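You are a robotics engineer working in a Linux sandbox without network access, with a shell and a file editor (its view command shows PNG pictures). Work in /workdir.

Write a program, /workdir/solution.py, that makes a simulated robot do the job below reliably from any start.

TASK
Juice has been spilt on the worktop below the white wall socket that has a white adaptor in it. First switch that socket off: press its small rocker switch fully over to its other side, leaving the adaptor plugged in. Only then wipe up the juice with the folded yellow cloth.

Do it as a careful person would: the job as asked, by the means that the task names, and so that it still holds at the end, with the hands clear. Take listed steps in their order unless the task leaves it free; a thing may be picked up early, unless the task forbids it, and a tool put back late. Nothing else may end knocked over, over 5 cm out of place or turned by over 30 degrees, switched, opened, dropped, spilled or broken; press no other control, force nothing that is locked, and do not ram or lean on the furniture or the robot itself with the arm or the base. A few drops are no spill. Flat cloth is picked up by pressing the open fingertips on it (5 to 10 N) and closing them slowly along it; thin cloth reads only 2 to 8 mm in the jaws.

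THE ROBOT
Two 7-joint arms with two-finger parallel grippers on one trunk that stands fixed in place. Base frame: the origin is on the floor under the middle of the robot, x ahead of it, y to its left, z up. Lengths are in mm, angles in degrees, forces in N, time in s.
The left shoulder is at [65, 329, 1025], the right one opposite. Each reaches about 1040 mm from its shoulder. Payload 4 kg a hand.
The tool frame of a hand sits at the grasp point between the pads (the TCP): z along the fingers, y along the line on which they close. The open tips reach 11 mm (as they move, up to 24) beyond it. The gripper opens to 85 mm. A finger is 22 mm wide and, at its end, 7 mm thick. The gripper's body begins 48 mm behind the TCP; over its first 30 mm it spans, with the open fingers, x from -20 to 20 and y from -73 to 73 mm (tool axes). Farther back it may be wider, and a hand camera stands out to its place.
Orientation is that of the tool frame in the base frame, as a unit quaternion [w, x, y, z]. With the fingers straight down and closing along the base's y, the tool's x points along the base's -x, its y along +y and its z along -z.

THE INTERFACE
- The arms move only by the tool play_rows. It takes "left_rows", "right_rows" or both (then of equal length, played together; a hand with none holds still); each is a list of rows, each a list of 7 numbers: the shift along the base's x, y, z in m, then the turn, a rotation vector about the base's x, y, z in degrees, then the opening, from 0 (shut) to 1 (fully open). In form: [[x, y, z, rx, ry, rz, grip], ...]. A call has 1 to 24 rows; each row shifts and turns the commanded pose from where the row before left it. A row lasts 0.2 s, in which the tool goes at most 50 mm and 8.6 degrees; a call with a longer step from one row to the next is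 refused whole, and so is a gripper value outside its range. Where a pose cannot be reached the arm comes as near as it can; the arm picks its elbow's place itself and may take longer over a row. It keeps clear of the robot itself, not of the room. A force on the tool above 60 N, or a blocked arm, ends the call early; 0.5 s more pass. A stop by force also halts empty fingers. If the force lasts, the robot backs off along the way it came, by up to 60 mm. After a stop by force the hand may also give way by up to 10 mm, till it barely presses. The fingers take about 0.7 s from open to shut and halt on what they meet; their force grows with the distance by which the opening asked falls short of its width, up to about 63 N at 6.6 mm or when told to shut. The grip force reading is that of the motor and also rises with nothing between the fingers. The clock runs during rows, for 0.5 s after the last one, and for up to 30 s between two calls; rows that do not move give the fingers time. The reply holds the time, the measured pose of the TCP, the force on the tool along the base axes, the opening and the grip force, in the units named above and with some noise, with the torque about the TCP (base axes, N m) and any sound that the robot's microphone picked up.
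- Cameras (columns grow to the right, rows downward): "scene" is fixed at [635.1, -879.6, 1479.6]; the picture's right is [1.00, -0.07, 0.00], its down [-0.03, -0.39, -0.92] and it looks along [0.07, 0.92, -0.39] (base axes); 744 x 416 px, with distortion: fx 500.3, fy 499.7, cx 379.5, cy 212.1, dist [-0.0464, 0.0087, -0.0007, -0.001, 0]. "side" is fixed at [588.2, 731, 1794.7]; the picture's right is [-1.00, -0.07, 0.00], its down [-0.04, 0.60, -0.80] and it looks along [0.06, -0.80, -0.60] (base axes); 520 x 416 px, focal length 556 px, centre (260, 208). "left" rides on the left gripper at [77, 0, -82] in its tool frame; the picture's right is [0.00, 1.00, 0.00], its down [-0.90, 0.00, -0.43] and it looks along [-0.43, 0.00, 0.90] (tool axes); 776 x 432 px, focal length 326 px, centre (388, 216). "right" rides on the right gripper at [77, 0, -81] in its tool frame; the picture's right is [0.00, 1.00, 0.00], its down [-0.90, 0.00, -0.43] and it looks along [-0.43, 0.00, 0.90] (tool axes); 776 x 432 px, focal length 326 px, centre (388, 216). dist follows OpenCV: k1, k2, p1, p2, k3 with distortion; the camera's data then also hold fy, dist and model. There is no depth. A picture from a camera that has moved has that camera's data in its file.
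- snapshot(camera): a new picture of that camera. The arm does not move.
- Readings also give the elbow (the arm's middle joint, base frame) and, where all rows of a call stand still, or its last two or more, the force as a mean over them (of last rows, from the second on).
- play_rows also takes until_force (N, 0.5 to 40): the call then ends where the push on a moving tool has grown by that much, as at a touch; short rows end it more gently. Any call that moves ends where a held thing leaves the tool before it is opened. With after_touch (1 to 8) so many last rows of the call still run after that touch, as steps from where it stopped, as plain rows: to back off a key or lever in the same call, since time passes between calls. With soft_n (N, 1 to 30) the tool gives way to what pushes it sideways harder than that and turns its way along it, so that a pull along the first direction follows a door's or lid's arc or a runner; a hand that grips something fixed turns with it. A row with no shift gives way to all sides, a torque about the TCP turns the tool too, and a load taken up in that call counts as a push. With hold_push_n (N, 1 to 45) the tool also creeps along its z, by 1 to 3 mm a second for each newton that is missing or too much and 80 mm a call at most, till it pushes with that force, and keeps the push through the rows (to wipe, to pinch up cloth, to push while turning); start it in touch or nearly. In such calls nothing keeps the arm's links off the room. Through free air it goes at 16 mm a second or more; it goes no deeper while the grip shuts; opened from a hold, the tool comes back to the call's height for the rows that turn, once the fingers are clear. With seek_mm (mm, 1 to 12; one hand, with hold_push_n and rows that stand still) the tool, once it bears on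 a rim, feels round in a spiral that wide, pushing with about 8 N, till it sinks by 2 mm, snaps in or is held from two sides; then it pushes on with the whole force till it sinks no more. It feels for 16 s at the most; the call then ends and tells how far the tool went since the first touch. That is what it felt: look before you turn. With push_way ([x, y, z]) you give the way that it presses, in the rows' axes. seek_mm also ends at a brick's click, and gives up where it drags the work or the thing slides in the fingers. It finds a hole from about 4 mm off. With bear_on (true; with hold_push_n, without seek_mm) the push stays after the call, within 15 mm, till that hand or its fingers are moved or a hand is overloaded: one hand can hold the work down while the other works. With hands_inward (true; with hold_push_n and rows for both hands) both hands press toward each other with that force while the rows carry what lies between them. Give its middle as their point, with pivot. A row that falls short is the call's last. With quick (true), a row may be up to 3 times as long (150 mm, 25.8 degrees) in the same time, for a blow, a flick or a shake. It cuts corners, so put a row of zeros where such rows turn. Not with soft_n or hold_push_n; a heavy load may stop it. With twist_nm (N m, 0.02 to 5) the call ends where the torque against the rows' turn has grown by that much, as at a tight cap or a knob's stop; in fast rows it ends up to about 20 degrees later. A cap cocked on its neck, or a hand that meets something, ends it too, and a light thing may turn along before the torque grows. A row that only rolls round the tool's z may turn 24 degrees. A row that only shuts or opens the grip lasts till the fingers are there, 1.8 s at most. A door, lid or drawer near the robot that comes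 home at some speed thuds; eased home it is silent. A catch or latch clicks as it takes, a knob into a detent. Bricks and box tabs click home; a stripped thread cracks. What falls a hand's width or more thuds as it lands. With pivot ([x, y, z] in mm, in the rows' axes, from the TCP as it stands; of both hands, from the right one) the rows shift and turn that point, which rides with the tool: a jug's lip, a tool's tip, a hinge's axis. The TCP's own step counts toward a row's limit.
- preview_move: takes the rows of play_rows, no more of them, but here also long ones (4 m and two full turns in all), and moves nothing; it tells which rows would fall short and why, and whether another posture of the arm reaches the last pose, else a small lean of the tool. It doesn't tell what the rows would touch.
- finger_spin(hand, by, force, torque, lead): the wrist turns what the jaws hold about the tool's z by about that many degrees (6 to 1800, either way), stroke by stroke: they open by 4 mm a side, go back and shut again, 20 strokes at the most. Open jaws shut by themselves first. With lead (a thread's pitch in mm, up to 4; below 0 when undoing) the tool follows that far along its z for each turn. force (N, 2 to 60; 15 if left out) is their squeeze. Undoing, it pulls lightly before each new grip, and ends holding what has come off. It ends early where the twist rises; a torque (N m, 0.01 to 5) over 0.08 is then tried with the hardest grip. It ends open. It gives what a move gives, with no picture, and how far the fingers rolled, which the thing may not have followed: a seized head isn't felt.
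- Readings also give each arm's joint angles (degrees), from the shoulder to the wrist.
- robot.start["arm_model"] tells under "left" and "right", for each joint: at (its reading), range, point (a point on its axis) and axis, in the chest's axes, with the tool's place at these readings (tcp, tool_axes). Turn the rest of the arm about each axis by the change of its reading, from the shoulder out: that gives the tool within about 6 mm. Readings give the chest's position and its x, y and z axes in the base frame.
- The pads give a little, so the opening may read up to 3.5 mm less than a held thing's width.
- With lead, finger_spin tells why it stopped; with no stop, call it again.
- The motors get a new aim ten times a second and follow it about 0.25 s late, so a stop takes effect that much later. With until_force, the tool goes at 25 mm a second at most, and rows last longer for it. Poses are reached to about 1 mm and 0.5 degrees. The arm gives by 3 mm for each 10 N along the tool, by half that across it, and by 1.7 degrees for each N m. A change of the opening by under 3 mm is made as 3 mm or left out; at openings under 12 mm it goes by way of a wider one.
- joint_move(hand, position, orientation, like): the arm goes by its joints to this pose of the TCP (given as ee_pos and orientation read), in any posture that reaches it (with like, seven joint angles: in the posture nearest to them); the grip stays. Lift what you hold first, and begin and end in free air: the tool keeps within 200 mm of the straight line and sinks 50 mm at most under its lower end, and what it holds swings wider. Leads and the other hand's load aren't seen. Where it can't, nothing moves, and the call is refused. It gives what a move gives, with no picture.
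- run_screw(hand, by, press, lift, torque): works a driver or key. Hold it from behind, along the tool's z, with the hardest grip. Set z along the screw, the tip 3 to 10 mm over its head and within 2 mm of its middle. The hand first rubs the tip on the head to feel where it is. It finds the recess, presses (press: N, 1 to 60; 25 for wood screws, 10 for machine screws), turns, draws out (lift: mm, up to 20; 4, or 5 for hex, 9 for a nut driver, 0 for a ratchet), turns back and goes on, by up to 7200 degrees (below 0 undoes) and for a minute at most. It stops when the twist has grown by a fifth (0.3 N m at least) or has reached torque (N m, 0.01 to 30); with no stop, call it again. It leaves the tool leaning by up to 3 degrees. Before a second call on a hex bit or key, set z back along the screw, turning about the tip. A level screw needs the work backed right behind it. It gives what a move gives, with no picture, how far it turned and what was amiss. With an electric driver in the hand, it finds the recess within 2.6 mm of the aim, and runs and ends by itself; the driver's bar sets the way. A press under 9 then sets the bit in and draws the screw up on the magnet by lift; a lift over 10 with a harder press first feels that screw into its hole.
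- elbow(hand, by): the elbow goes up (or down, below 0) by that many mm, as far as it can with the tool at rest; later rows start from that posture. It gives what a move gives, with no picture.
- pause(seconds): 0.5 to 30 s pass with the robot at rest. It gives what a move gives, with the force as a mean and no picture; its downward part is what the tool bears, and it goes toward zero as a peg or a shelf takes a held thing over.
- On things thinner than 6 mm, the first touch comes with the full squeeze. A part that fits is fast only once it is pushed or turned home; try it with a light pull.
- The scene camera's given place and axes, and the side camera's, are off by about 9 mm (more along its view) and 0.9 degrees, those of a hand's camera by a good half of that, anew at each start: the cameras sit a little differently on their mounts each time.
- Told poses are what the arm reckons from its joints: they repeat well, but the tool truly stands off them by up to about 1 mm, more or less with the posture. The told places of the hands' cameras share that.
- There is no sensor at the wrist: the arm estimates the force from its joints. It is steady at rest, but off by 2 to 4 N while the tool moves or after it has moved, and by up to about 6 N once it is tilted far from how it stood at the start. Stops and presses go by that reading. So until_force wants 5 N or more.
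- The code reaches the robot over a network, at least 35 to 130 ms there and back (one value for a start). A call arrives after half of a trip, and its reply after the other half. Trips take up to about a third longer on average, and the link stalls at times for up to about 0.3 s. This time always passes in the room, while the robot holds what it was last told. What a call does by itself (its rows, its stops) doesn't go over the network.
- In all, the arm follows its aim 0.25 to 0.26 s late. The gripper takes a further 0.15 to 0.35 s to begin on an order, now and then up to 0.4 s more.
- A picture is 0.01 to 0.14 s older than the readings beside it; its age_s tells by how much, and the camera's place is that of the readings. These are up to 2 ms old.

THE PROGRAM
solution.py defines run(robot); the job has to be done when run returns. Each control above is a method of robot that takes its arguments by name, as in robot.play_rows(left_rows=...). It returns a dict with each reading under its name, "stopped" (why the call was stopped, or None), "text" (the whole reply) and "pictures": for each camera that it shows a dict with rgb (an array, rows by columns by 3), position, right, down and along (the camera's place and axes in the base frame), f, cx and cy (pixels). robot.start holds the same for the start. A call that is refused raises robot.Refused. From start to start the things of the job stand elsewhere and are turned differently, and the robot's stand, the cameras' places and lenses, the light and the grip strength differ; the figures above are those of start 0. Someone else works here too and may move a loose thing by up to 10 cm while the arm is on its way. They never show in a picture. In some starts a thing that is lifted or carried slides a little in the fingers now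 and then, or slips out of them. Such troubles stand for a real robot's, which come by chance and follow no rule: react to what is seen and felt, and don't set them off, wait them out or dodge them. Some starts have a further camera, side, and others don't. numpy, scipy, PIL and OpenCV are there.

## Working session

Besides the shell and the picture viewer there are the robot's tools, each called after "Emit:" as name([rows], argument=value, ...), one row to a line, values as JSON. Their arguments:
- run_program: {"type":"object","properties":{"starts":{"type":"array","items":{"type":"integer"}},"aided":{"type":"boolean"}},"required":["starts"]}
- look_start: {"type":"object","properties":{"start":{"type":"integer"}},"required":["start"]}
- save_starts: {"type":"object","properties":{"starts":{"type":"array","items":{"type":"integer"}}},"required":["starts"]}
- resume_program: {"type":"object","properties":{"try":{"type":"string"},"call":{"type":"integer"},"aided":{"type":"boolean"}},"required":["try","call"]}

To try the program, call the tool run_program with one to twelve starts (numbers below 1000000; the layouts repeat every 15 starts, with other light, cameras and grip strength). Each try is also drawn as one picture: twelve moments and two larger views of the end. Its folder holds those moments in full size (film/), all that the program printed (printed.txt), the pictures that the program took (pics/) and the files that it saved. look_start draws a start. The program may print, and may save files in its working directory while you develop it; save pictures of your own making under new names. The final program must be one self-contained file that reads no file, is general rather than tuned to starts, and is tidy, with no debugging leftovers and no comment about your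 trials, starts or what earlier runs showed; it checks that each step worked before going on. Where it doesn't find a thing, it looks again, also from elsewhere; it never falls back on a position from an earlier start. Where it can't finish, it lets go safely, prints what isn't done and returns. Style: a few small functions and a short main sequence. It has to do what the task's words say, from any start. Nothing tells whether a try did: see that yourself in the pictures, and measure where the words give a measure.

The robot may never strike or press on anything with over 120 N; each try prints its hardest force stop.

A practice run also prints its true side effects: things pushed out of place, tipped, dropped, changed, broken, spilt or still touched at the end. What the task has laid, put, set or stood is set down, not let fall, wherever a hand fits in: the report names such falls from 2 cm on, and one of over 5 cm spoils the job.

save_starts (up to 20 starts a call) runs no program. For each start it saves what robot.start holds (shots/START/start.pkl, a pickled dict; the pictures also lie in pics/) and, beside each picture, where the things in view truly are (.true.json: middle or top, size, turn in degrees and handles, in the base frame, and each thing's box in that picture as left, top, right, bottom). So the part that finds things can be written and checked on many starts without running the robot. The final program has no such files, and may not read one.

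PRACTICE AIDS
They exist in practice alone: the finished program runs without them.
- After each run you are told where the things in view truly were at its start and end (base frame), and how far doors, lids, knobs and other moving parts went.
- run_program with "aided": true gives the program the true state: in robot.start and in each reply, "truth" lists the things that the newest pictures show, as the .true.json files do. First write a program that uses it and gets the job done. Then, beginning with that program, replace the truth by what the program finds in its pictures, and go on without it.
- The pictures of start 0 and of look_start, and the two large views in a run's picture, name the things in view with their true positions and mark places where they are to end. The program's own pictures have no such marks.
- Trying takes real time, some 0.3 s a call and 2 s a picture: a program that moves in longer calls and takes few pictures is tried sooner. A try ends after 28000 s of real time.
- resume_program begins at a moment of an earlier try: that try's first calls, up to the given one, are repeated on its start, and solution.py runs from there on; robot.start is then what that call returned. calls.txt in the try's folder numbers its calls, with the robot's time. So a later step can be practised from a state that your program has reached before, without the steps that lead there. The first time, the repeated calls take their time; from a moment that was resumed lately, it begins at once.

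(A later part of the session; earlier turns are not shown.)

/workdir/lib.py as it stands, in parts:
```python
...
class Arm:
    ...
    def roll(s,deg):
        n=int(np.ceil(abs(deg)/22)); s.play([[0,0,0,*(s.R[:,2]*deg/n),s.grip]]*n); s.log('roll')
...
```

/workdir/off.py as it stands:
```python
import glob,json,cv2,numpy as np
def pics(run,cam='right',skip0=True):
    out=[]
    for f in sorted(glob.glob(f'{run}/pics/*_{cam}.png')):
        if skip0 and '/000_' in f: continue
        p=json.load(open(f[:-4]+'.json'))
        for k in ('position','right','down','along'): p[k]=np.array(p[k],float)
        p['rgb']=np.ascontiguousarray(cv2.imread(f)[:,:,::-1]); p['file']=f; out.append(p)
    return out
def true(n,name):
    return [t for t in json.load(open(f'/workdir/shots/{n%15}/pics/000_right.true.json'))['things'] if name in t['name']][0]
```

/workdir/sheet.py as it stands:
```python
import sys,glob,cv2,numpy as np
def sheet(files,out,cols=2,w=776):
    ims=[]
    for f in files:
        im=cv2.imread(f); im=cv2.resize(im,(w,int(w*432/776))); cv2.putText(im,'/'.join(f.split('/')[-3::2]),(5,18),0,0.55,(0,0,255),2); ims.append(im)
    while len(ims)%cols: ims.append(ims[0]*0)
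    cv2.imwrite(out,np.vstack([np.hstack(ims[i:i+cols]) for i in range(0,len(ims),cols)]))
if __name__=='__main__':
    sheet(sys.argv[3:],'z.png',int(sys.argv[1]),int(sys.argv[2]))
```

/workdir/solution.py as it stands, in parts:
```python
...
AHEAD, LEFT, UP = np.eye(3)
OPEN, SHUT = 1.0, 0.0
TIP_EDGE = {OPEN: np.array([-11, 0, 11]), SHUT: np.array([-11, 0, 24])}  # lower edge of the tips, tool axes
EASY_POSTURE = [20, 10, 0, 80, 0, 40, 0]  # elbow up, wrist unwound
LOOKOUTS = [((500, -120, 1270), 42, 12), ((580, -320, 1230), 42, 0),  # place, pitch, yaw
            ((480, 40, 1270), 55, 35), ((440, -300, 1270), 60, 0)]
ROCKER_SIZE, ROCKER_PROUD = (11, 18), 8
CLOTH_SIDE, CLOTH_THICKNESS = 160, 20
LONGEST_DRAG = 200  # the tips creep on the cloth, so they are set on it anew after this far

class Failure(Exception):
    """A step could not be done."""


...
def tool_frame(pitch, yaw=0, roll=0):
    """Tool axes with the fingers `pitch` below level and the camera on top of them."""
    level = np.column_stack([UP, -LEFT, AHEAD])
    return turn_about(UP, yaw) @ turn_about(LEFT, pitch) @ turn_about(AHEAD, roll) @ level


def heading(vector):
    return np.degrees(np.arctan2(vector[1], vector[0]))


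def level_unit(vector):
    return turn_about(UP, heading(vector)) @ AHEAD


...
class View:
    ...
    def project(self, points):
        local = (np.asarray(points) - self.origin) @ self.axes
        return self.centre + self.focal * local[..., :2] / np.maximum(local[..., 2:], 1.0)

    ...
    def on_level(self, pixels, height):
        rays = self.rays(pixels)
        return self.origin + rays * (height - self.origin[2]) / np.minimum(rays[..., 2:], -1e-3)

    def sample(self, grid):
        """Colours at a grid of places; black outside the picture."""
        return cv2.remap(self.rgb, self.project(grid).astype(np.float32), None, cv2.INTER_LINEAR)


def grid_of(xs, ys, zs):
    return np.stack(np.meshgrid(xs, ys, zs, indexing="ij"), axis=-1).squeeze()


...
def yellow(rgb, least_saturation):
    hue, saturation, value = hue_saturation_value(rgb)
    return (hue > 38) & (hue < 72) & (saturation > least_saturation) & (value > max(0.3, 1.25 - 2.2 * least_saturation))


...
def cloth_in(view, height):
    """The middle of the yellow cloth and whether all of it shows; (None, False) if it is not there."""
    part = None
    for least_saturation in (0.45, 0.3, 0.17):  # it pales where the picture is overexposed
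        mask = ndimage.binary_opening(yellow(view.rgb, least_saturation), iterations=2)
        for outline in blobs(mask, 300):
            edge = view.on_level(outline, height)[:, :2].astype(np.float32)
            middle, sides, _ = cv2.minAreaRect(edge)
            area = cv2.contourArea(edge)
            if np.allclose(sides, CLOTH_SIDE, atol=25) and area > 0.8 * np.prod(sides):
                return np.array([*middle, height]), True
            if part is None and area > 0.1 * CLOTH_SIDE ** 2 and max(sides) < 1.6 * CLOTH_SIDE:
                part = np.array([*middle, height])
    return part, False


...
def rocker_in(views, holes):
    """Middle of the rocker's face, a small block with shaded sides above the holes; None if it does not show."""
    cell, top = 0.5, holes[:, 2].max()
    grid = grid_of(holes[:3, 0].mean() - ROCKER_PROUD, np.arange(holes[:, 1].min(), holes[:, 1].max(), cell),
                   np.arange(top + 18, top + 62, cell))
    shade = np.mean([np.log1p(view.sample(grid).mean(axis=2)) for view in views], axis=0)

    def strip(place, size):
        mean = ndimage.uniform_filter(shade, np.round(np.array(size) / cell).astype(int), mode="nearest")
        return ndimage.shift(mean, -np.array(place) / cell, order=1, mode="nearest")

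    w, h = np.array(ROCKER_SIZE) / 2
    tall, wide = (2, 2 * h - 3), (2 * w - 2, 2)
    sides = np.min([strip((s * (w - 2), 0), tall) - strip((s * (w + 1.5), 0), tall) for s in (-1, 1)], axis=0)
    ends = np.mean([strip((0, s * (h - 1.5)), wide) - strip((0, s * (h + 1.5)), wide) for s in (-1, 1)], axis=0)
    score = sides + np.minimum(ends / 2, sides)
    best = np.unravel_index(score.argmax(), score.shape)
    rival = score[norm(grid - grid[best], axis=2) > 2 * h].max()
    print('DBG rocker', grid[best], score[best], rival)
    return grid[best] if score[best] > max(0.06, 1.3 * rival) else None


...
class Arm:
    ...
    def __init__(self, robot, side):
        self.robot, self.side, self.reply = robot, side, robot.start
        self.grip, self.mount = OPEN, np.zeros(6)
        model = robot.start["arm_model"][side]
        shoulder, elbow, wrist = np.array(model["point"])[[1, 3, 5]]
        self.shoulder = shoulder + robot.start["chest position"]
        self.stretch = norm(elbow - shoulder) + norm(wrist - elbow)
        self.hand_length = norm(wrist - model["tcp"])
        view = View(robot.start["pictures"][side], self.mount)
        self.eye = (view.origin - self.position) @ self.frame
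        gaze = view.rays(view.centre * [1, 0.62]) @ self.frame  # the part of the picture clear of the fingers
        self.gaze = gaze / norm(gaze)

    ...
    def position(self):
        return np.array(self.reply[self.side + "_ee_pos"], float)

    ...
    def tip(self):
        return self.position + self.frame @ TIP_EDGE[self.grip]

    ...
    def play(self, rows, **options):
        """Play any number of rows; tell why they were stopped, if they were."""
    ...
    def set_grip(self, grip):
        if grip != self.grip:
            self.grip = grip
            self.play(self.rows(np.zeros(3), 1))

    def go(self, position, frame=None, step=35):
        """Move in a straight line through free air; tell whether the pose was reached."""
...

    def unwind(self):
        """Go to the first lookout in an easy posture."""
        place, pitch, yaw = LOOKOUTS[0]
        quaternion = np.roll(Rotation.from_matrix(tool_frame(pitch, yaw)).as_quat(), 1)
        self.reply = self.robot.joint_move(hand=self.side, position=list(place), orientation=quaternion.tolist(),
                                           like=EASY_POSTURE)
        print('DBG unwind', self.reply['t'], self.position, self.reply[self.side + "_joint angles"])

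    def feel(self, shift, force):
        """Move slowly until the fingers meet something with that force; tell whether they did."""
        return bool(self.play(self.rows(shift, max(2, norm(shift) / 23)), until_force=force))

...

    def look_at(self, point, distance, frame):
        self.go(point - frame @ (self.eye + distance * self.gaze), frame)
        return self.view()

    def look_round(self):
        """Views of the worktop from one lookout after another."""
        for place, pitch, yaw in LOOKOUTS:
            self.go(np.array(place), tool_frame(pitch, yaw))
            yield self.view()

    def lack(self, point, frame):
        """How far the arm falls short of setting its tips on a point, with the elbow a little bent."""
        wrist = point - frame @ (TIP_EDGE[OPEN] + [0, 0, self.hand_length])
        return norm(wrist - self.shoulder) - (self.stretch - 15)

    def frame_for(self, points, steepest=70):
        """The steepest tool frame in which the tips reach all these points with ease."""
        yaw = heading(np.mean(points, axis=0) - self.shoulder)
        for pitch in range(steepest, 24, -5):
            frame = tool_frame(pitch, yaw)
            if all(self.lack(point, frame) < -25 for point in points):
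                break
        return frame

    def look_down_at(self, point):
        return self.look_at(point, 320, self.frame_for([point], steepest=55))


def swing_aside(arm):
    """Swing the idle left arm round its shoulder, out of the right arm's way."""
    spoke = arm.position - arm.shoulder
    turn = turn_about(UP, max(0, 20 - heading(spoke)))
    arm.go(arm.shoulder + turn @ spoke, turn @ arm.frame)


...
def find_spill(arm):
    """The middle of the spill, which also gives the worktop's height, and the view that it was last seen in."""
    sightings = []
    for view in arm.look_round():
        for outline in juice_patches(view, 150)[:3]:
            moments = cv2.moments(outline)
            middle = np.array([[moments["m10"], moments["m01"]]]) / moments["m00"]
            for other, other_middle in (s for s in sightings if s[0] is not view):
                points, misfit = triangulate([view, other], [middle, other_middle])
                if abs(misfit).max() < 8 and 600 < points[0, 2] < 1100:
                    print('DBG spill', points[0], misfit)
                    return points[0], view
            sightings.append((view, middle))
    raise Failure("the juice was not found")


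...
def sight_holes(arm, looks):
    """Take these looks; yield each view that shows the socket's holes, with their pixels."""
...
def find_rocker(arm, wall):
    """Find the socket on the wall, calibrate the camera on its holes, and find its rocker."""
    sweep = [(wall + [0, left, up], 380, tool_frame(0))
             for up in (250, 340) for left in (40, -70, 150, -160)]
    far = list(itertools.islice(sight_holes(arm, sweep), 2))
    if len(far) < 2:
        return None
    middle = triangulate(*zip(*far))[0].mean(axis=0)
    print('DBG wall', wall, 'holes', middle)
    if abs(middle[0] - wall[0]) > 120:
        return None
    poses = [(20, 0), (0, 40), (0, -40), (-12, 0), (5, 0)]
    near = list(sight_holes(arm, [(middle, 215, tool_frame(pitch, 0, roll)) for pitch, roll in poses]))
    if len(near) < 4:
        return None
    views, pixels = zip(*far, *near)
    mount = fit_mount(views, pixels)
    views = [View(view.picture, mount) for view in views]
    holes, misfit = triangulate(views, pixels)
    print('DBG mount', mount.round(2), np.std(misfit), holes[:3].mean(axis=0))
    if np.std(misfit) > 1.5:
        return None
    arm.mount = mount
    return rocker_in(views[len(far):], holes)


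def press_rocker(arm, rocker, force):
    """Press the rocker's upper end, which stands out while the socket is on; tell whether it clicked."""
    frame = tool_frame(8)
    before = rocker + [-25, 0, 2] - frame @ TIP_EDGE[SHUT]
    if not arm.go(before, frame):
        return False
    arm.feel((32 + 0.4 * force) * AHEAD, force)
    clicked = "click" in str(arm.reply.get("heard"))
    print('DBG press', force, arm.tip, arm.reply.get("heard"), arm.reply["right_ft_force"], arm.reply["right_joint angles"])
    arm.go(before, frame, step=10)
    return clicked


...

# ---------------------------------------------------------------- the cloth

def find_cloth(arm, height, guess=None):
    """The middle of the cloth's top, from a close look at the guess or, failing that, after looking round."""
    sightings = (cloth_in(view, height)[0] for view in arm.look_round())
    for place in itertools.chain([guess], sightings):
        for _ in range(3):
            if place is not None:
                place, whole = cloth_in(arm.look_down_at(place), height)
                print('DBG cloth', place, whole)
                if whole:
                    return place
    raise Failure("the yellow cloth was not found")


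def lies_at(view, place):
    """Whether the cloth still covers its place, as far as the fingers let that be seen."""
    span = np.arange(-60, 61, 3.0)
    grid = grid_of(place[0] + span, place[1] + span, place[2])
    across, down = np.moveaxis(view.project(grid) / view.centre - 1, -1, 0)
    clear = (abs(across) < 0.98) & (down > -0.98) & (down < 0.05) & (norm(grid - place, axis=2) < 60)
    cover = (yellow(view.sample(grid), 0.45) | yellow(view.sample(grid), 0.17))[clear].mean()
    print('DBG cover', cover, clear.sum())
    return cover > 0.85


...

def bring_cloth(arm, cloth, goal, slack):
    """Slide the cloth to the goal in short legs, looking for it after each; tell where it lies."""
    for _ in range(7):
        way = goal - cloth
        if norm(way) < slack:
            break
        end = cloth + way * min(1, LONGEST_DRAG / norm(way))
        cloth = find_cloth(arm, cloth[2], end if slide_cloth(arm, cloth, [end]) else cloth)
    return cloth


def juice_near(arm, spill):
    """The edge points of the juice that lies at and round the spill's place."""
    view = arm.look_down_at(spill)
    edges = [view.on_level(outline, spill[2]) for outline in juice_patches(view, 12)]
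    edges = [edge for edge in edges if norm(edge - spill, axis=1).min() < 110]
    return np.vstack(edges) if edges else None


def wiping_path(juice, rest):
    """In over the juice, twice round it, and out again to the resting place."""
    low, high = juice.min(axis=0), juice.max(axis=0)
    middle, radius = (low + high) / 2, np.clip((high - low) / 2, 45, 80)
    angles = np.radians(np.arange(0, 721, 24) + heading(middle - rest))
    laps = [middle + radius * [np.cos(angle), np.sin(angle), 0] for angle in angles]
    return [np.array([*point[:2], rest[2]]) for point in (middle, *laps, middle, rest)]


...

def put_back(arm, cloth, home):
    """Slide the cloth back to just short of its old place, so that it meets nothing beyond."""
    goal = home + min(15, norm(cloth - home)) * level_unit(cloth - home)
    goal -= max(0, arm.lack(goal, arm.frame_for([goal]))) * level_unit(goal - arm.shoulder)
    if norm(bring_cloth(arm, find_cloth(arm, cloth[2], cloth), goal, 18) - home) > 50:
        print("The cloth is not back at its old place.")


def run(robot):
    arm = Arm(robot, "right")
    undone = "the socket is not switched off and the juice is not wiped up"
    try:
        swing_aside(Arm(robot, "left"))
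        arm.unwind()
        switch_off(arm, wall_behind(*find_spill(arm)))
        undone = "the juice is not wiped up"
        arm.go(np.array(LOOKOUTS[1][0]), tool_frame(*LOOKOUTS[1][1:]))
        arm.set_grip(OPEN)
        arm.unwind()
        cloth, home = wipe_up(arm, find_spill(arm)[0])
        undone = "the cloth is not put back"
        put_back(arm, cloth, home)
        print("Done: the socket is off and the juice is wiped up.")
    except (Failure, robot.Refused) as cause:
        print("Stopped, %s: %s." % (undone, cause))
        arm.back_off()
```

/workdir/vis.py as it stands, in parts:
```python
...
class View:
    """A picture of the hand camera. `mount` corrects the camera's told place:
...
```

```bash
cd /workdir; head -32 runs/009_start7/printed.txt | cut -c1-190; python3 sheet.py 4 400 $(ls runs/009_start7/pics/*_right.png | sed -n '2p;4p;6p;7p;9p;11p;12p;15p;16p;17p;19p;25p')
```

```text
DBG unwind 13.2 [ 499.8 -120.4 1270.2] [7.1, -5.9, -25.2, 88.9, 16.6, 52.1, -25.7]
DBG spill [ 741.9373233  -206.06801607  907.38273462] [ 0.0553902   0.15169887 -0.00959667 -0.13902844]
DBG wall [1076.9373233  -206.06801607  907.38273462] holes [1031.93378966 -260.99396756 1112.10824624]
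DBG mount [-1.78 -2.19  6.56  0.03 -0.26 -0.21] 0.32557293934420306 [1080.93089649 -214.87352491 1108.11179934]
DBG rocker [1072.93089649 -224.93480223 1170.27695439] 0.11776890896243408 0.05602919437000953
DBG press 12 [1076.7486046  -225.91509123 1173.84512026] None [-0.9, 1.1, -2.0] [18.7, 70.9, 80.1, 21.0, 99.2, -22.1, -173.4]
DBG press 26 [1076.16687966 -224.25071388 1170.46030425] None [-20.4, -0.9, -1.3] [18.6, 71.8, 85.8, 20.2, 94.8, -24.0, -174.6]
DBG press 40 [1076.48847889 -225.66546914 1172.99380839] click [-10.4, -2.7, -1.5] [18.4, 71.5, 85.0, 19.9, 95.9, -24.0, -174.9]
DBG unwind 72.0 [ 499.8 -119.7 1269.9] [6.6, -5.9, -25.8, 88.9, 16.7, 51.9, -26.3]
DBG spill [ 746.97095456 -201.32762942  900.55444517] [ 0.03889455  0.15719058 -0.02770945 -0.13276024]
DBG cloth [922.5769043  155.0539856  920.55444517] True
DBG juice [ 704.10890799 -254.98782929  900.55444517] [ 795.20819969 -154.49124351  900.55444517]
DBG cover 1.0 65
DBG touch True [922.6 156.2 920.6] [ 0.81  0.4  -0.42] [23.7, 75.5, -31.8, 31.9, 76.9, 18.0, -50.0]
DBG slid True [834.9 -20.3 920.4]
DBG cloth [844.58795166 -17.47962189 920.55444517] True
DBG cover 1.0 164
DBG touch True [844.1 -17.6 920.2] [ 0.56  0.11 -0.82] [40.2, 65.1, 57.6, 42.3, 125.6, -53.9, -172.4]
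DBG stopped stopped in row 21 (right hand): the held thing left the tool; the commanded pose is now the measured one
DBG slid False [ 725.2 -243.4  920.3]
DBG cloth [ 733.37371826 -234.61486816  920.55444517] False
DBG cloth [ 728.19012451 -242.00836182  920.55444517] True
DBG juice [ 704.10890799 -254.98782929  900.55444517] [ 795.20819969 -154.49124351  900.55444517]
DBG cover 1.0 157
DBG touch True [ 728.9 -241.9  920.1] [ 0.48  0.12 -0.87] [33.7, 44.4, 51.3, 84.6, 119.0, -46.4, -128.7]
DBG slid True [817.5 -64.5 919.6]
DBG cloth [814.40026855 -70.66628265 920.55444517] True
DBG cover 1.0 163
DBG touch True [814.1 -70.4 920.2] [ 0.56  0.11 -0.82] [43.0, 59.6, 58.4, 58.7, 120.5, -49.8, -159.2]
DBG stopped stopped in row 5 (right hand): the held thing left the tool; the commanded pose is now the measured one
DBG slid False [ 796.5 -198.1  920.5]
DBG cloth [ 794.65435791 -192.05380249  920.55444517] True
```

View /workdir/z.png

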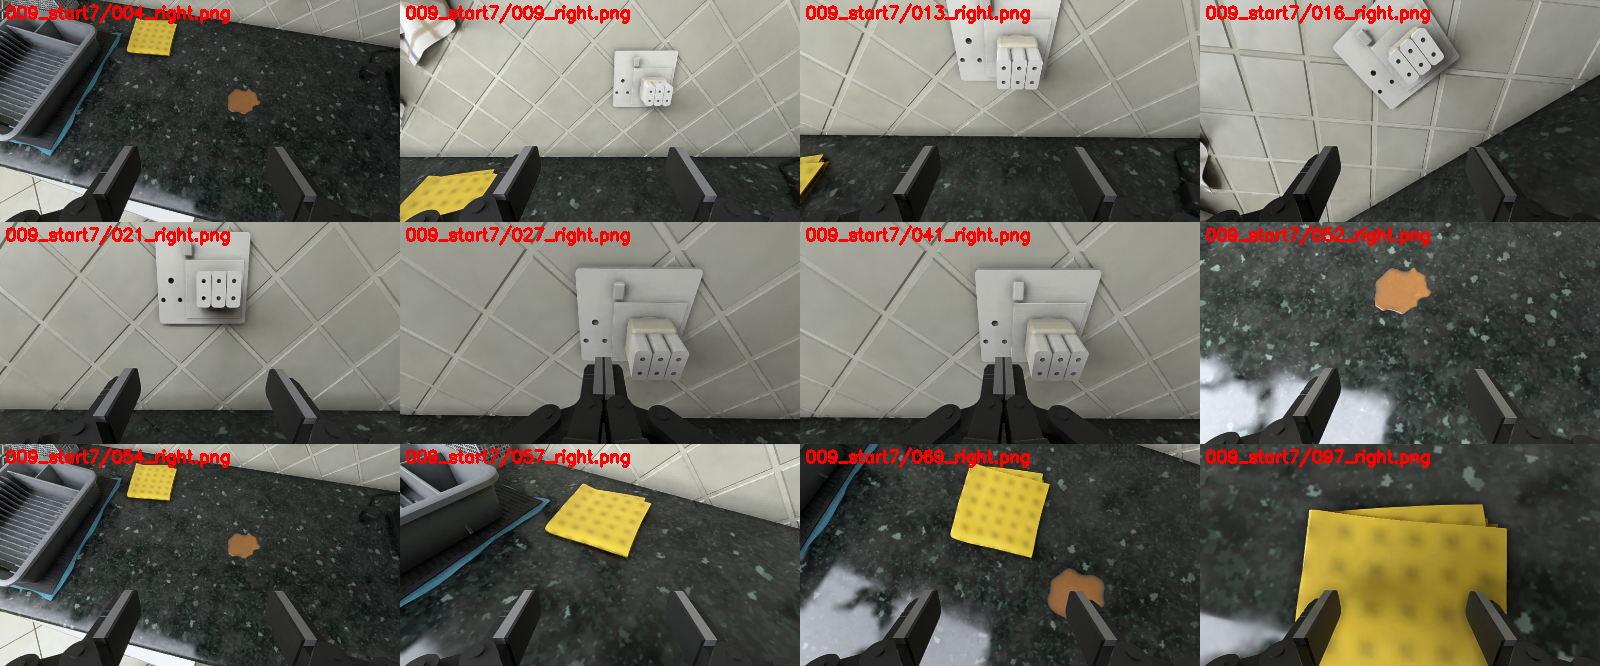

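```bash
cd /workdir; python3 - <<'E'
s=open('solution.py').read()
def rep(a,b):
    global s
    assert s.count(a)==1,(s.count(a),a)
    s=s.replace(a,b)
def between(a,b,new):
    global s
    i=s.index(a); j=s.index(b,i); s=s[:i]+new+s[j:]
rep('''EASY_POSTURE = [20, 10, 0, 80, 0, 40, 0]  # elbow up, wrist unwound
''','')
rep('''    def sample(self, grid):''','''    def shows(self, points):
        return (abs(self.project(points) / self.centre - 1) < 0.98).all(axis=-1)

    def sample(self, grid):''')
rep("edge = view.on_level(outline, height)[:, :2].astype(np.float32)","edge = view.on_level(outline, height - CLOTH_THICKNESS / 2)[:, :2].astype(np.float32)")
rep("np.allclose(sides, CLOTH_SIDE, atol=25)","np.allclose(sides, CLOTH_SIDE, atol=22)")
rep("CLOTH_SIDE, CLOTH_THICKNESS = 160, 20","CLOTH_SIDE, CLOTH_THICKNESS = 165, 20")
rep('''    shade = np.mean([np.log1p''','''    views = [view for view in views if view.shows(grid).all()]
    if len(views) < 2:
        return None
    shade = np.mean([np.log1p''')
rep("print('DBG rocker', grid[best], score[best], rival)","print('DBG rocker', grid[best].round(1), round(score[best],3), round(rival,3), len(views))")
rep("max(0.06, 1.3 * rival)","max(0.1, 1.5 * rival)")
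rep("view.centre * [1, 0.62]","view.centre * [1, 0.68]")
between("    def unwind(self):","    def feel(",'''    def swing_to(self, position, frame, wrist_bend):
        """Go by the joints to a pose in free air, with the elbow up and the wrist unwound."""
        quaternion = np.roll(Rotation.from_matrix(frame).as_quat(), 1)
        self.reply = self.robot.joint_move(hand=self.side, position=[float(x) for x in position],
                                           orientation=quaternion.tolist(), like=[15, 15, 0, 90, 0, wrist_bend, 0])
        print('DBG swing', self.reply['t'], self.position, self.reply[self.side + "_joint angles"])

    def withdraw(self):
        """Go back to the first lookout and take an easy posture there."""
        place, pitch, yaw = LOOKOUTS[0]
        if self.position[0] > place[0]:
            self.go(np.array(place) + 150 * AHEAD)
        self.set_grip(OPEN)
        self.swing_to(place, tool_frame(pitch, yaw), 45)

''')
between("    def look_at(","    def look_round(",'''    def slide_to(self, position):
        """Press down and move level to a place; tell whether the tool got there."""
        for _ in range(6):  # a call ends early when one of the tips loses its touch
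            shift = (position - self.position) * [1, 1, 0]
            if norm(shift) < 8:
                return True
            rows = self.rows(np.zeros(3), 1) * 2 + self.rows(shift, 10)
            if "force" in (self.play(rows, hold_push_n=10, push_way=[0, 0, -1]) or ""):
                break
            if self.position[2] < position[2] - CLOTH_THICKNESS / 2:
                break
        return False

    def viewpoint(self, point, distance, frame):
        return point - frame @ (self.eye + distance * self.gaze)

    def look_at(self, point, distance, frame):
        self.go(self.viewpoint(point, distance, frame), frame)
        return self.view()

''')
between("    def look_down_at(","def swing_aside",'''    def look_down_at(self, point):
        joints = self.reply[self.side + "_joint angles"]
        if abs(joints[4]) > 90 or abs(joints[6]) > 130:
            self.go(self.position + 120 * UP - 120 * self.frame[:, 2])
            self.withdraw()
        steep = norm((point - self.shoulder)[:2]) < self.stretch + 200
        return self.look_at(point, 320, tool_frame(55 if steep else 42, heading(point - self.shoulder)))


''')
rep('''    def frame_for(self, points, steepest=70):''','''    def frame_for(self, points):''')
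rep("range(steepest, 24, -5)","range(70, 24, -5)")
rep('''    far = list(itertools''','''    arm.swing_to(arm.viewpoint(*sweep[0]), tool_frame(0), -45)
    far = list(itertools''')
rep('''    poses = [(20, 0), (0, 40), (0, -40), (-12, 0), (5, 0)]
    near = list(sight_holes(arm, [(middle, 215, tool_frame(pitch, 0, roll)) for pitch, roll in poses]))
''','''    frames = [tool_frame(pitch, 0, roll) for pitch, roll in ((-12, 0), (0, 40), (0, -40), (15, 0), (5, 0))]
    near = list(sight_holes(arm, [(middle + 30 * UP, 230, frame) for frame in frames]))
''')
between("def press_rocker(","# ---------------------------------------------------------------- the cloth",'''def press_rocker(arm, rocker):
    """Press the rocker's upper end, which stands out while the socket is on; tell whether it clicked over."""
    frame = tool_frame(5)
    before = rocker + [-25, 0, 2] - frame @ TIP_EDGE[SHUT]
    for force in (12, 26, 40):
        if not arm.go(before, frame):
            break
        arm.feel((32 + 0.4 * force) * AHEAD, force)
        clicked, missed = "click" in str(arm.reply.get("heard")), arm.tip[0] > rocker[0] + 2
        print('DBG press', force, arm.tip.round(1), arm.reply.get("heard"), arm.reply["right_ft_force"], arm.reply["right_joint angles"])
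        arm.go(before, frame, step=10)
        if clicked or missed:
            return clicked
    return False


def switch_off(arm, wall):
    for attempt in range(3):
        rocker = find_rocker(arm, wall + attempt * np.array([15, 20, 0]))
        clicked = False
        if rocker is not None:
            arm.set_grip(SHUT)
            arm.look_at(rocker, 180, tool_frame(5))
            clicked = press_rocker(arm, rocker)
            arm.look_at(rocker, 180, tool_frame(5))
        arm.withdraw()
        if clicked:
            return
    raise Failure("the socket's rocker was not found or did not click over")


''')
between("def lies_at(","def bring_cloth(",'''def lies_at(arm, place):
    """Whether the cloth still covers its place, as far as the fingers let that be seen."""
    view, span = arm.view(), np.arange(-60, 61, 3.0)
    grid = grid_of(place[0] + span, place[1] + span, place[2])
    across, down = np.moveaxis(view.project(grid) / view.centre - 1, -1, 0)
    beside_fingers = abs(across) < 0.18 if arm.grip == OPEN else (abs(across) > 0.22) & (down < 0.4)
    clear = view.shows(grid) & ((down < 0.05) | beside_fingers) & (norm(grid - place, axis=2) < 60)
    colours = view.sample(grid)
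    print('DBG cover', (yellow(colours, 0.45) | yellow(colours, 0.17))[clear].mean().round(2), clear.sum(), end=' ')
    return (yellow(colours, 0.45) | yellow(colours, 0.17))[clear].sum() > 0.85 * clear.sum()


def slide_cloth(arm, cloth, path):
    """Set the tips on the cloth and slide its middle along the path; tell whether that went through."""
    frame = arm.frame_for([cloth, *path])
    nearer = np.clip(arm.lack(cloth, frame), 0, 65)  # a far cloth is drawn in by its near side
    arm.set_grip(OPEN if nearer < 20 else SHUT)
    contact = cloth - nearer * level_unit(cloth - arm.shoulder)
    arm.go(contact + 22 * UP - frame @ TIP_EDGE[arm.grip], frame)
    touched = arm.feel(-38 * UP, 6) and abs(arm.tip[2] - cloth[2]) < CLOTH_THICKNESS / 2 and lies_at(arm, cloth)
    print('touch', touched, arm.tip.round(1), frame[2, 2].round(2), arm.reply["right_joint angles"], end=' ')
    offset = arm.position - cloth
    done = touched and all(arm.slide_to(point + offset) for point in path)
    print('slid', done, arm.tip.round(1))
    arm.go(arm.position + 35 * UP, step=10)
    arm.set_grip(OPEN)
    return done


''')
between("def wiping_path(","def put_back(",'''def wiping_path(arm, juice, rest):
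    """In over the juice, to and fro across it in three lanes, and out again to the resting place."""
    low, high = juice.min(axis=0), juice.max(axis=0)
    middle = np.array([*(low + high)[:2] / 2, rest[2]])
    along = level_unit(middle - arm.shoulder) * np.clip(max(high - low) / 2, 45, 80)
    across = np.cross(UP, along) / 2
    lanes = [(-1, 1), (1, 1), (1, 0), (-1, 0), (-1, -1), (1, -1)]
    return [middle, *(middle + a * along + b * across for a, b in lanes), middle, rest]


def wipe_up(arm, spill):
    """Wipe until no juice shows; tell where the cloth lies and where it came from."""
    juice = juice_near(arm, spill)
    if juice is None:
        juice = spill[None]
    cloth = home = find_cloth(arm, spill[2] + CLOTH_THICKNESS)
    rest = spill + CLOTH_THICKNESS * UP + 185 * level_unit(home - spill)
    cloth = bring_cloth(arm, cloth, rest, 60)
    for _ in range(5):
        print('DBG juice', juice.min(axis=0).round(), juice.max(axis=0).round())
        wiped = slide_cloth(arm, cloth, wiping_path(arm, juice, rest))
        cloth = bring_cloth(arm, find_cloth(arm, cloth[2], rest), rest, 50)
        left_over = juice_near(arm, spill)
        if left_over is not None:
            juice = left_over
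        elif wiped and norm(cloth - spill) > 130:
            return cloth, home
        cloth = find_cloth(arm, cloth[2], cloth)
    raise Failure("some juice still shows")


''')
rep('''        arm.unwind()
        switch_off''','''        arm.withdraw()
        switch_off''')
rep('''        arm.go(np.array(LOOKOUTS[1][0]), tool_frame(*LOOKOUTS[1][1:]))
        arm.set_grip(OPEN)
        arm.unwind()
''','')
rep("print('DBG cloth', place, whole)","print('DBG cloth', None if place is None else place.round(), whole)")
rep("print('DBG spill', points[0], misfit)","print('DBG spill', points[0].round(1))")
rep("print('DBG wall', wall, 'holes', middle)","print('DBG wall', wall.round(), 'holes', middle.round())")
rep("np.std(misfit), holes[:3].mean(axis=0))","np.std(misfit).round(2), holes[:3].mean(axis=0).round(1))")
# debugging goes to a file so that replies stay short
s=s.replace("print('DBG ","dbg('").replace("print('touch'","dbg('touch'").replace("print('slid'","dbg('slid'")
rep("class Failure(","def dbg(*a, **k):\n    with open('dbg.txt', 'a') as f: print(*a, **k, file=f)\n\n\nclass Failure(")
open('solution.py','w').write(s)
E
python3 -c "import solution"; cp solution.py dev1.py
```

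```text
(no output)
```

Emit:
run_program(starts=[7,4])

```text
start 7: the program ran to its end; ended at 159 s after 91 calls; force stops 0; side effects: none; picture: runs/010_start7/film.png
truly, at the start (base frame, mm): wall socket switch middle [1074.0, -242.0, 1168.0], turned to 24.0 degrees (shut 0.0, open 24.0); folded cleaning cloth middle [939.0, 159.0, 910.0], turned 97.0 degrees
truly, at the end (base frame, mm): wall socket switch middle [1074.0, -242.0, 1170.0], turned to 0.0 degrees (shut 0.0, open 24.0); folded cleaning cloth middle [931.0, 142.0, 910.0], turned 99.0 degrees; cleaning cloth middle [584.0, 676.0, 970.0], its own corners [[467.0, 786.0, 965.0], [472.0, 572.0, 976.0], [717.0, 584.0, 987.0], [694.0, 766.0, 928.0]], 87% lying open; plastic dish drainer middle [682.0, 462.0, 949.0], turned -96.0 degrees; checked tea towel middle [1051.0, 350.0, 1233.0], its own corners [[1069.0, 347.0, 1504.0], [1086.0, 217.0, 1231.0], [1084.0, 357.0, 1004.0], [993.0, 312.0, 1128.0]], 13% lying open; checked tea towel middle [1057.0, 193.0, 1380.0], its own corners [[1069.0, 199.0, 1644.0], [1011.0, 118.0, 1372.0], [1077.0, 233.0, 1158.0], [969.0, 135.0, 1288.0]], 12% lying open; plug adaptor middle [1057.0, -280.0, 1112.0], turned -90.0 degrees
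truly, parts that move: wall socket switch turns from 0 (shut) to 24 (open) degrees: 24 at the start, -0 to 24 on the way, 0 at the end; dishwasher power button slides from 0 (shut) to 3 (open) mm: -0 at the start, -0 to -0 on the way, -0 at the end; dishwasher start button slides from 0 (shut) to 3 (open) mm: -0 at the start, -0 to -0 on the way, -0 at the end; dishwasher half load button slides from 0 (shut) to 3 (open) mm: -0 at the start, -0 to -0 on the way, -0 at the end
Done: the socket is off and the juice is wiped up.

start 4: the program ran to its end; ended at 148 s after 85 calls; force stops 0; side effects: none; picture: runs/010_start4/film.png
truly, at the start (base frame, mm): wall socket switch middle [1074.0, -242.0, 1168.0], turned to 24.0 degrees (shut 0.0, open 24.0); folded cleaning cloth middle [485.0, 130.0, 910.0], turned -85.0 degrees
truly, at the end (base frame, mm): wall socket switch middle [1074.0, -242.0, 1170.0], turned to 0.0 degrees (shut 0.0, open 24.0); folded cleaning cloth middle [499.0, 116.0, 910.0], turned -83.0 degrees; dishwasher power button middle [354.0, -75.0, 776.0], slid to -0.0 (shut 0.0, open 3.0); dishwasher half load button middle [359.0, 8.0, 753.0], slid to -0.0 (shut 0.0, open 3.0); dishwasher cancel button middle [362.0, 45.0, 753.0], slid to -0.0 (shut 0.0, open 3.0); dishwasher start button middle [357.0, -30.0, 753.0], slid to -0.0 (shut 0.0, open 3.0); dishwasher programme dial middle [364.0, 170.0, 772.0], turned to -0.0 degrees (shut 0.0, open 120.0); cleaning cloth middle [584.0, 676.0, 970.0], its own corners [[467.0, 786.0, 965.0], [472.0, 572.0, 976.0], [717.0, 584.0, 987.0], [694.0, 766.0, 928.0]], 87% lying open; plastic dish drainer middle [682.0, 462.0, 949.0], turned -96.0 degrees
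truly, parts that move: wall socket switch turns from 0 (shut) to 24 (open) degrees: 24 at the start, -0 to 24 on the way, 0 at the end; dishwasher power button slides from 0 (shut) to 3 (open) mm: -0 at the start, -0 to -0 on the way, -0 at the end; dishwasher cancel button slides from 0 (shut) to 3 (open) mm: -0 at the start, -0 to -0 on the way, -0 at the end; dishwasher half load button slides from 0 (shut) to 3 (open) mm: -0 at the start, -0 to -0 on the way, -0 at the end; dishwasher start button slides from 0 (shut) to 3 (open) mm: -0 at the start, -0 to -0 on the way, -0 at the end; dishwasher programme dial turns from 0 (shut) to 120 (open) degrees: -0 at the start, -0 to -0 on the way, -0 at the end
Done: the socket is off and the juice is wiped up.
```

```bash
cd /workdir; for f in $(find runs/010* -name dbg.txt); do echo $f; cut -c1-170 $f; done
```

```text
runs/010_start4/dbg.txt
swing 12.6 [ 499.7 -120.1 1270. ] [6.0, -6.0, -26.2, 89.2, 16.6, 51.5, -26.1]
spill [ 750.  -209.3  898.1]
swing 19.9 [ 798.  -169.9 1159.7] [28.9, 33.4, 12.5, 100.9, -26.8, -44.6, 12.6]
wall [1085. -209.  898.] holes [1044. -265. 1110.]
mount [-1.35 -0.11 -4.46 -0.09 -0.64  0.46] 0.31 [1079.7 -216.9 1108.1]
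rocker [1071.7 -241.4 1170.3] 0.13 0.017 5
press 12 [1070.6 -241.7 1172. ] click [-3.1, -2.1, -0.6] [14.1, 62.6, 28.8, 30.7, -22.9, 5.1, -2.2]
swing 51.8 [ 500.2 -119.6 1270.1] [6.1, -6.0, -26.4, 89.2, 17.1, 51.5, -26.7]
spill [ 747.8 -202.5  899.4]
cloth [485. 130. 919.] True
cover 1.0 677 touch True [485.7 129.6 920.2] -0.94 [40.1, 36.9, -14.8, 80.5, 18.4, 44.7, -22.8] slid True [608.9 -23.1 919.6]
cloth [601. -18. 919.] True
juice [ 705. -258.  899.] [ 798. -155.  899.]
cover 1.0 677 touch True [601.5 -17.3 920. ] -0.94 [25.1, 37.2, -13.4, 79.5, 20.7, 46.9, -32.8] stopped stopped in row 7 (right hand): the held thing left the tool; the c
slid True [636.8 -57.2 919.4]
stopped stopped in row 2 (right hand): the held thing left the tool; the commanded pose is now the measured one
cloth [630. -64. 919.] True
cloth [630. -63. 919.] True
cover 1.0 679 touch True [630.8 -63.  920.2] -0.94 [13.5, 37.6, -16.6, 79.7, 9.6, 44.0, 4.1] slid True [513.2  96.4 919.8]
cloth [515.  90. 919.] True
cover 1.0 682 touch True [516.3  89.7 920.2] -0.94 [34.1, 36.1, -13.5, 81.7, 11.0, 43.6, -5.4] slid True [496.7 116.7 919.9]
cloth [497. 116. 919.] True
runs/010_start7/dbg.txt
swing 13.2 [ 499.8 -120.4 1270.2] [7.1, -5.9, -25.2, 88.9, 16.6, 52.1, -25.7]
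spill [ 742.  -206.   907.3]
swing 21.8 [ 789.7 -165.8 1167.5] [32.5, 32.2, 16.5, 101.7, -27.4, -43.2, 11.5]
wall [1077. -206.  907.] holes [1033. -261. 1111.]
short [ 889.66703924 -260.81037439 1129.49546084] [ 889.5 -260.9 1129.5] [13.5, 40.5, 10.1, 86.2, -10.0, -30.7, 1.4]
mount [-1.82 -0.56  3.6   0.12 -0.34 -0.22] 0.16 [1078.1 -214.5 1108. ]
rocker [1070.1 -239.3 1170.7] 0.122 0.018 5
press 12 [1070.8 -238.9 1174.3] click [-4.7, -1.2, -2.9] [14.0, 62.7, 29.1, 30.0, -25.7, 5.7, 0.0]
swing 57.0 [ 501.  -120.4 1270.5] [9.5, -5.8, -23.1, 89.0, 17.1, 51.8, -26.5]
spill [ 745.1 -200.7  902.7]
cloth [935. 159. 923.] True
short [930.38970496 157.00506851 959.30325152] [931.  157.1 961.3] [28.2, 75.4, -12.3, 22.7, 30.8, 18.3, -20.9]
cover 1.0 520 touch True [936.1 159.5 920.1] -0.42 [28.5, 76.9, -10.0, 23.9, 31.0, 15.6, -23.0] slid True [845.2 -12.5 920.1]
cloth [844. -11. 923.] True
juice [ 703. -255.  903.] [ 794. -154.  903.]
cover 1.0 553 touch True [844.6 -11.3 920.4] -0.82 [22.5, 60.1, -5.8, 38.6, 14.9, 47.6, -17.2] stopped stopped in row 14 (right hand): the held thing left the tool; the c
slid True [835.  -39.7 919.5]
stopped stopped in row 2 (right hand): the held thing left the tool; the commanded pose is now the measured one
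cloth [829. -44. 923.] True
cloth [829. -44. 923.] True
cover 1.0 530 touch True [828.8 -43.5 920.6] -0.42 [13.7, 50.3, -7.0, 87.0, 10.8, -21.9, -2.2] slid True [923.8 131.7 920.1]
cloth [919. 126. 923.] True
cover 1.0 522 touch True [920.  125.7 920.6] -0.42 [26.9, 69.0, -1.9, 42.2, -2.5, 3.0, 4.5] slid True [930.9 144.2 920.4]
cloth [928. 143. 923.] True
```

```bash
cd /workdir; python3 - <<'E'
from off import *; from solution import *
rows=[]
for r in ('runs/010_start7','runs/010_start4'):
    P=pics(r); V=[View(p,np.zeros(6)) for p in P]
    sp=np.array([747,-202,900.])
    J=[v for v in V if norm(v.project(sp)-[387.5,146.5])<25]
    R=[v for v in V if v.axes[0,2]>0.8 and v.origin[0]>880]
    print(len(P),len(J),len(R))
    a=[cv2.resize(v.rgb[20:280,240:540],(400,347)) for v in (J[0],J[-1])]+[cv2.resize(v.rgb[115:180,350:425],(400,347),interpolation=cv2.INTER_CUBIC) for v in R[-2:]]
    rows.append(np.hstack(a))
cv2.imwrite('z.png',np.vstack(rows)[:,:,::-1])
E
```

```text
26 2 2
26 2 2
```

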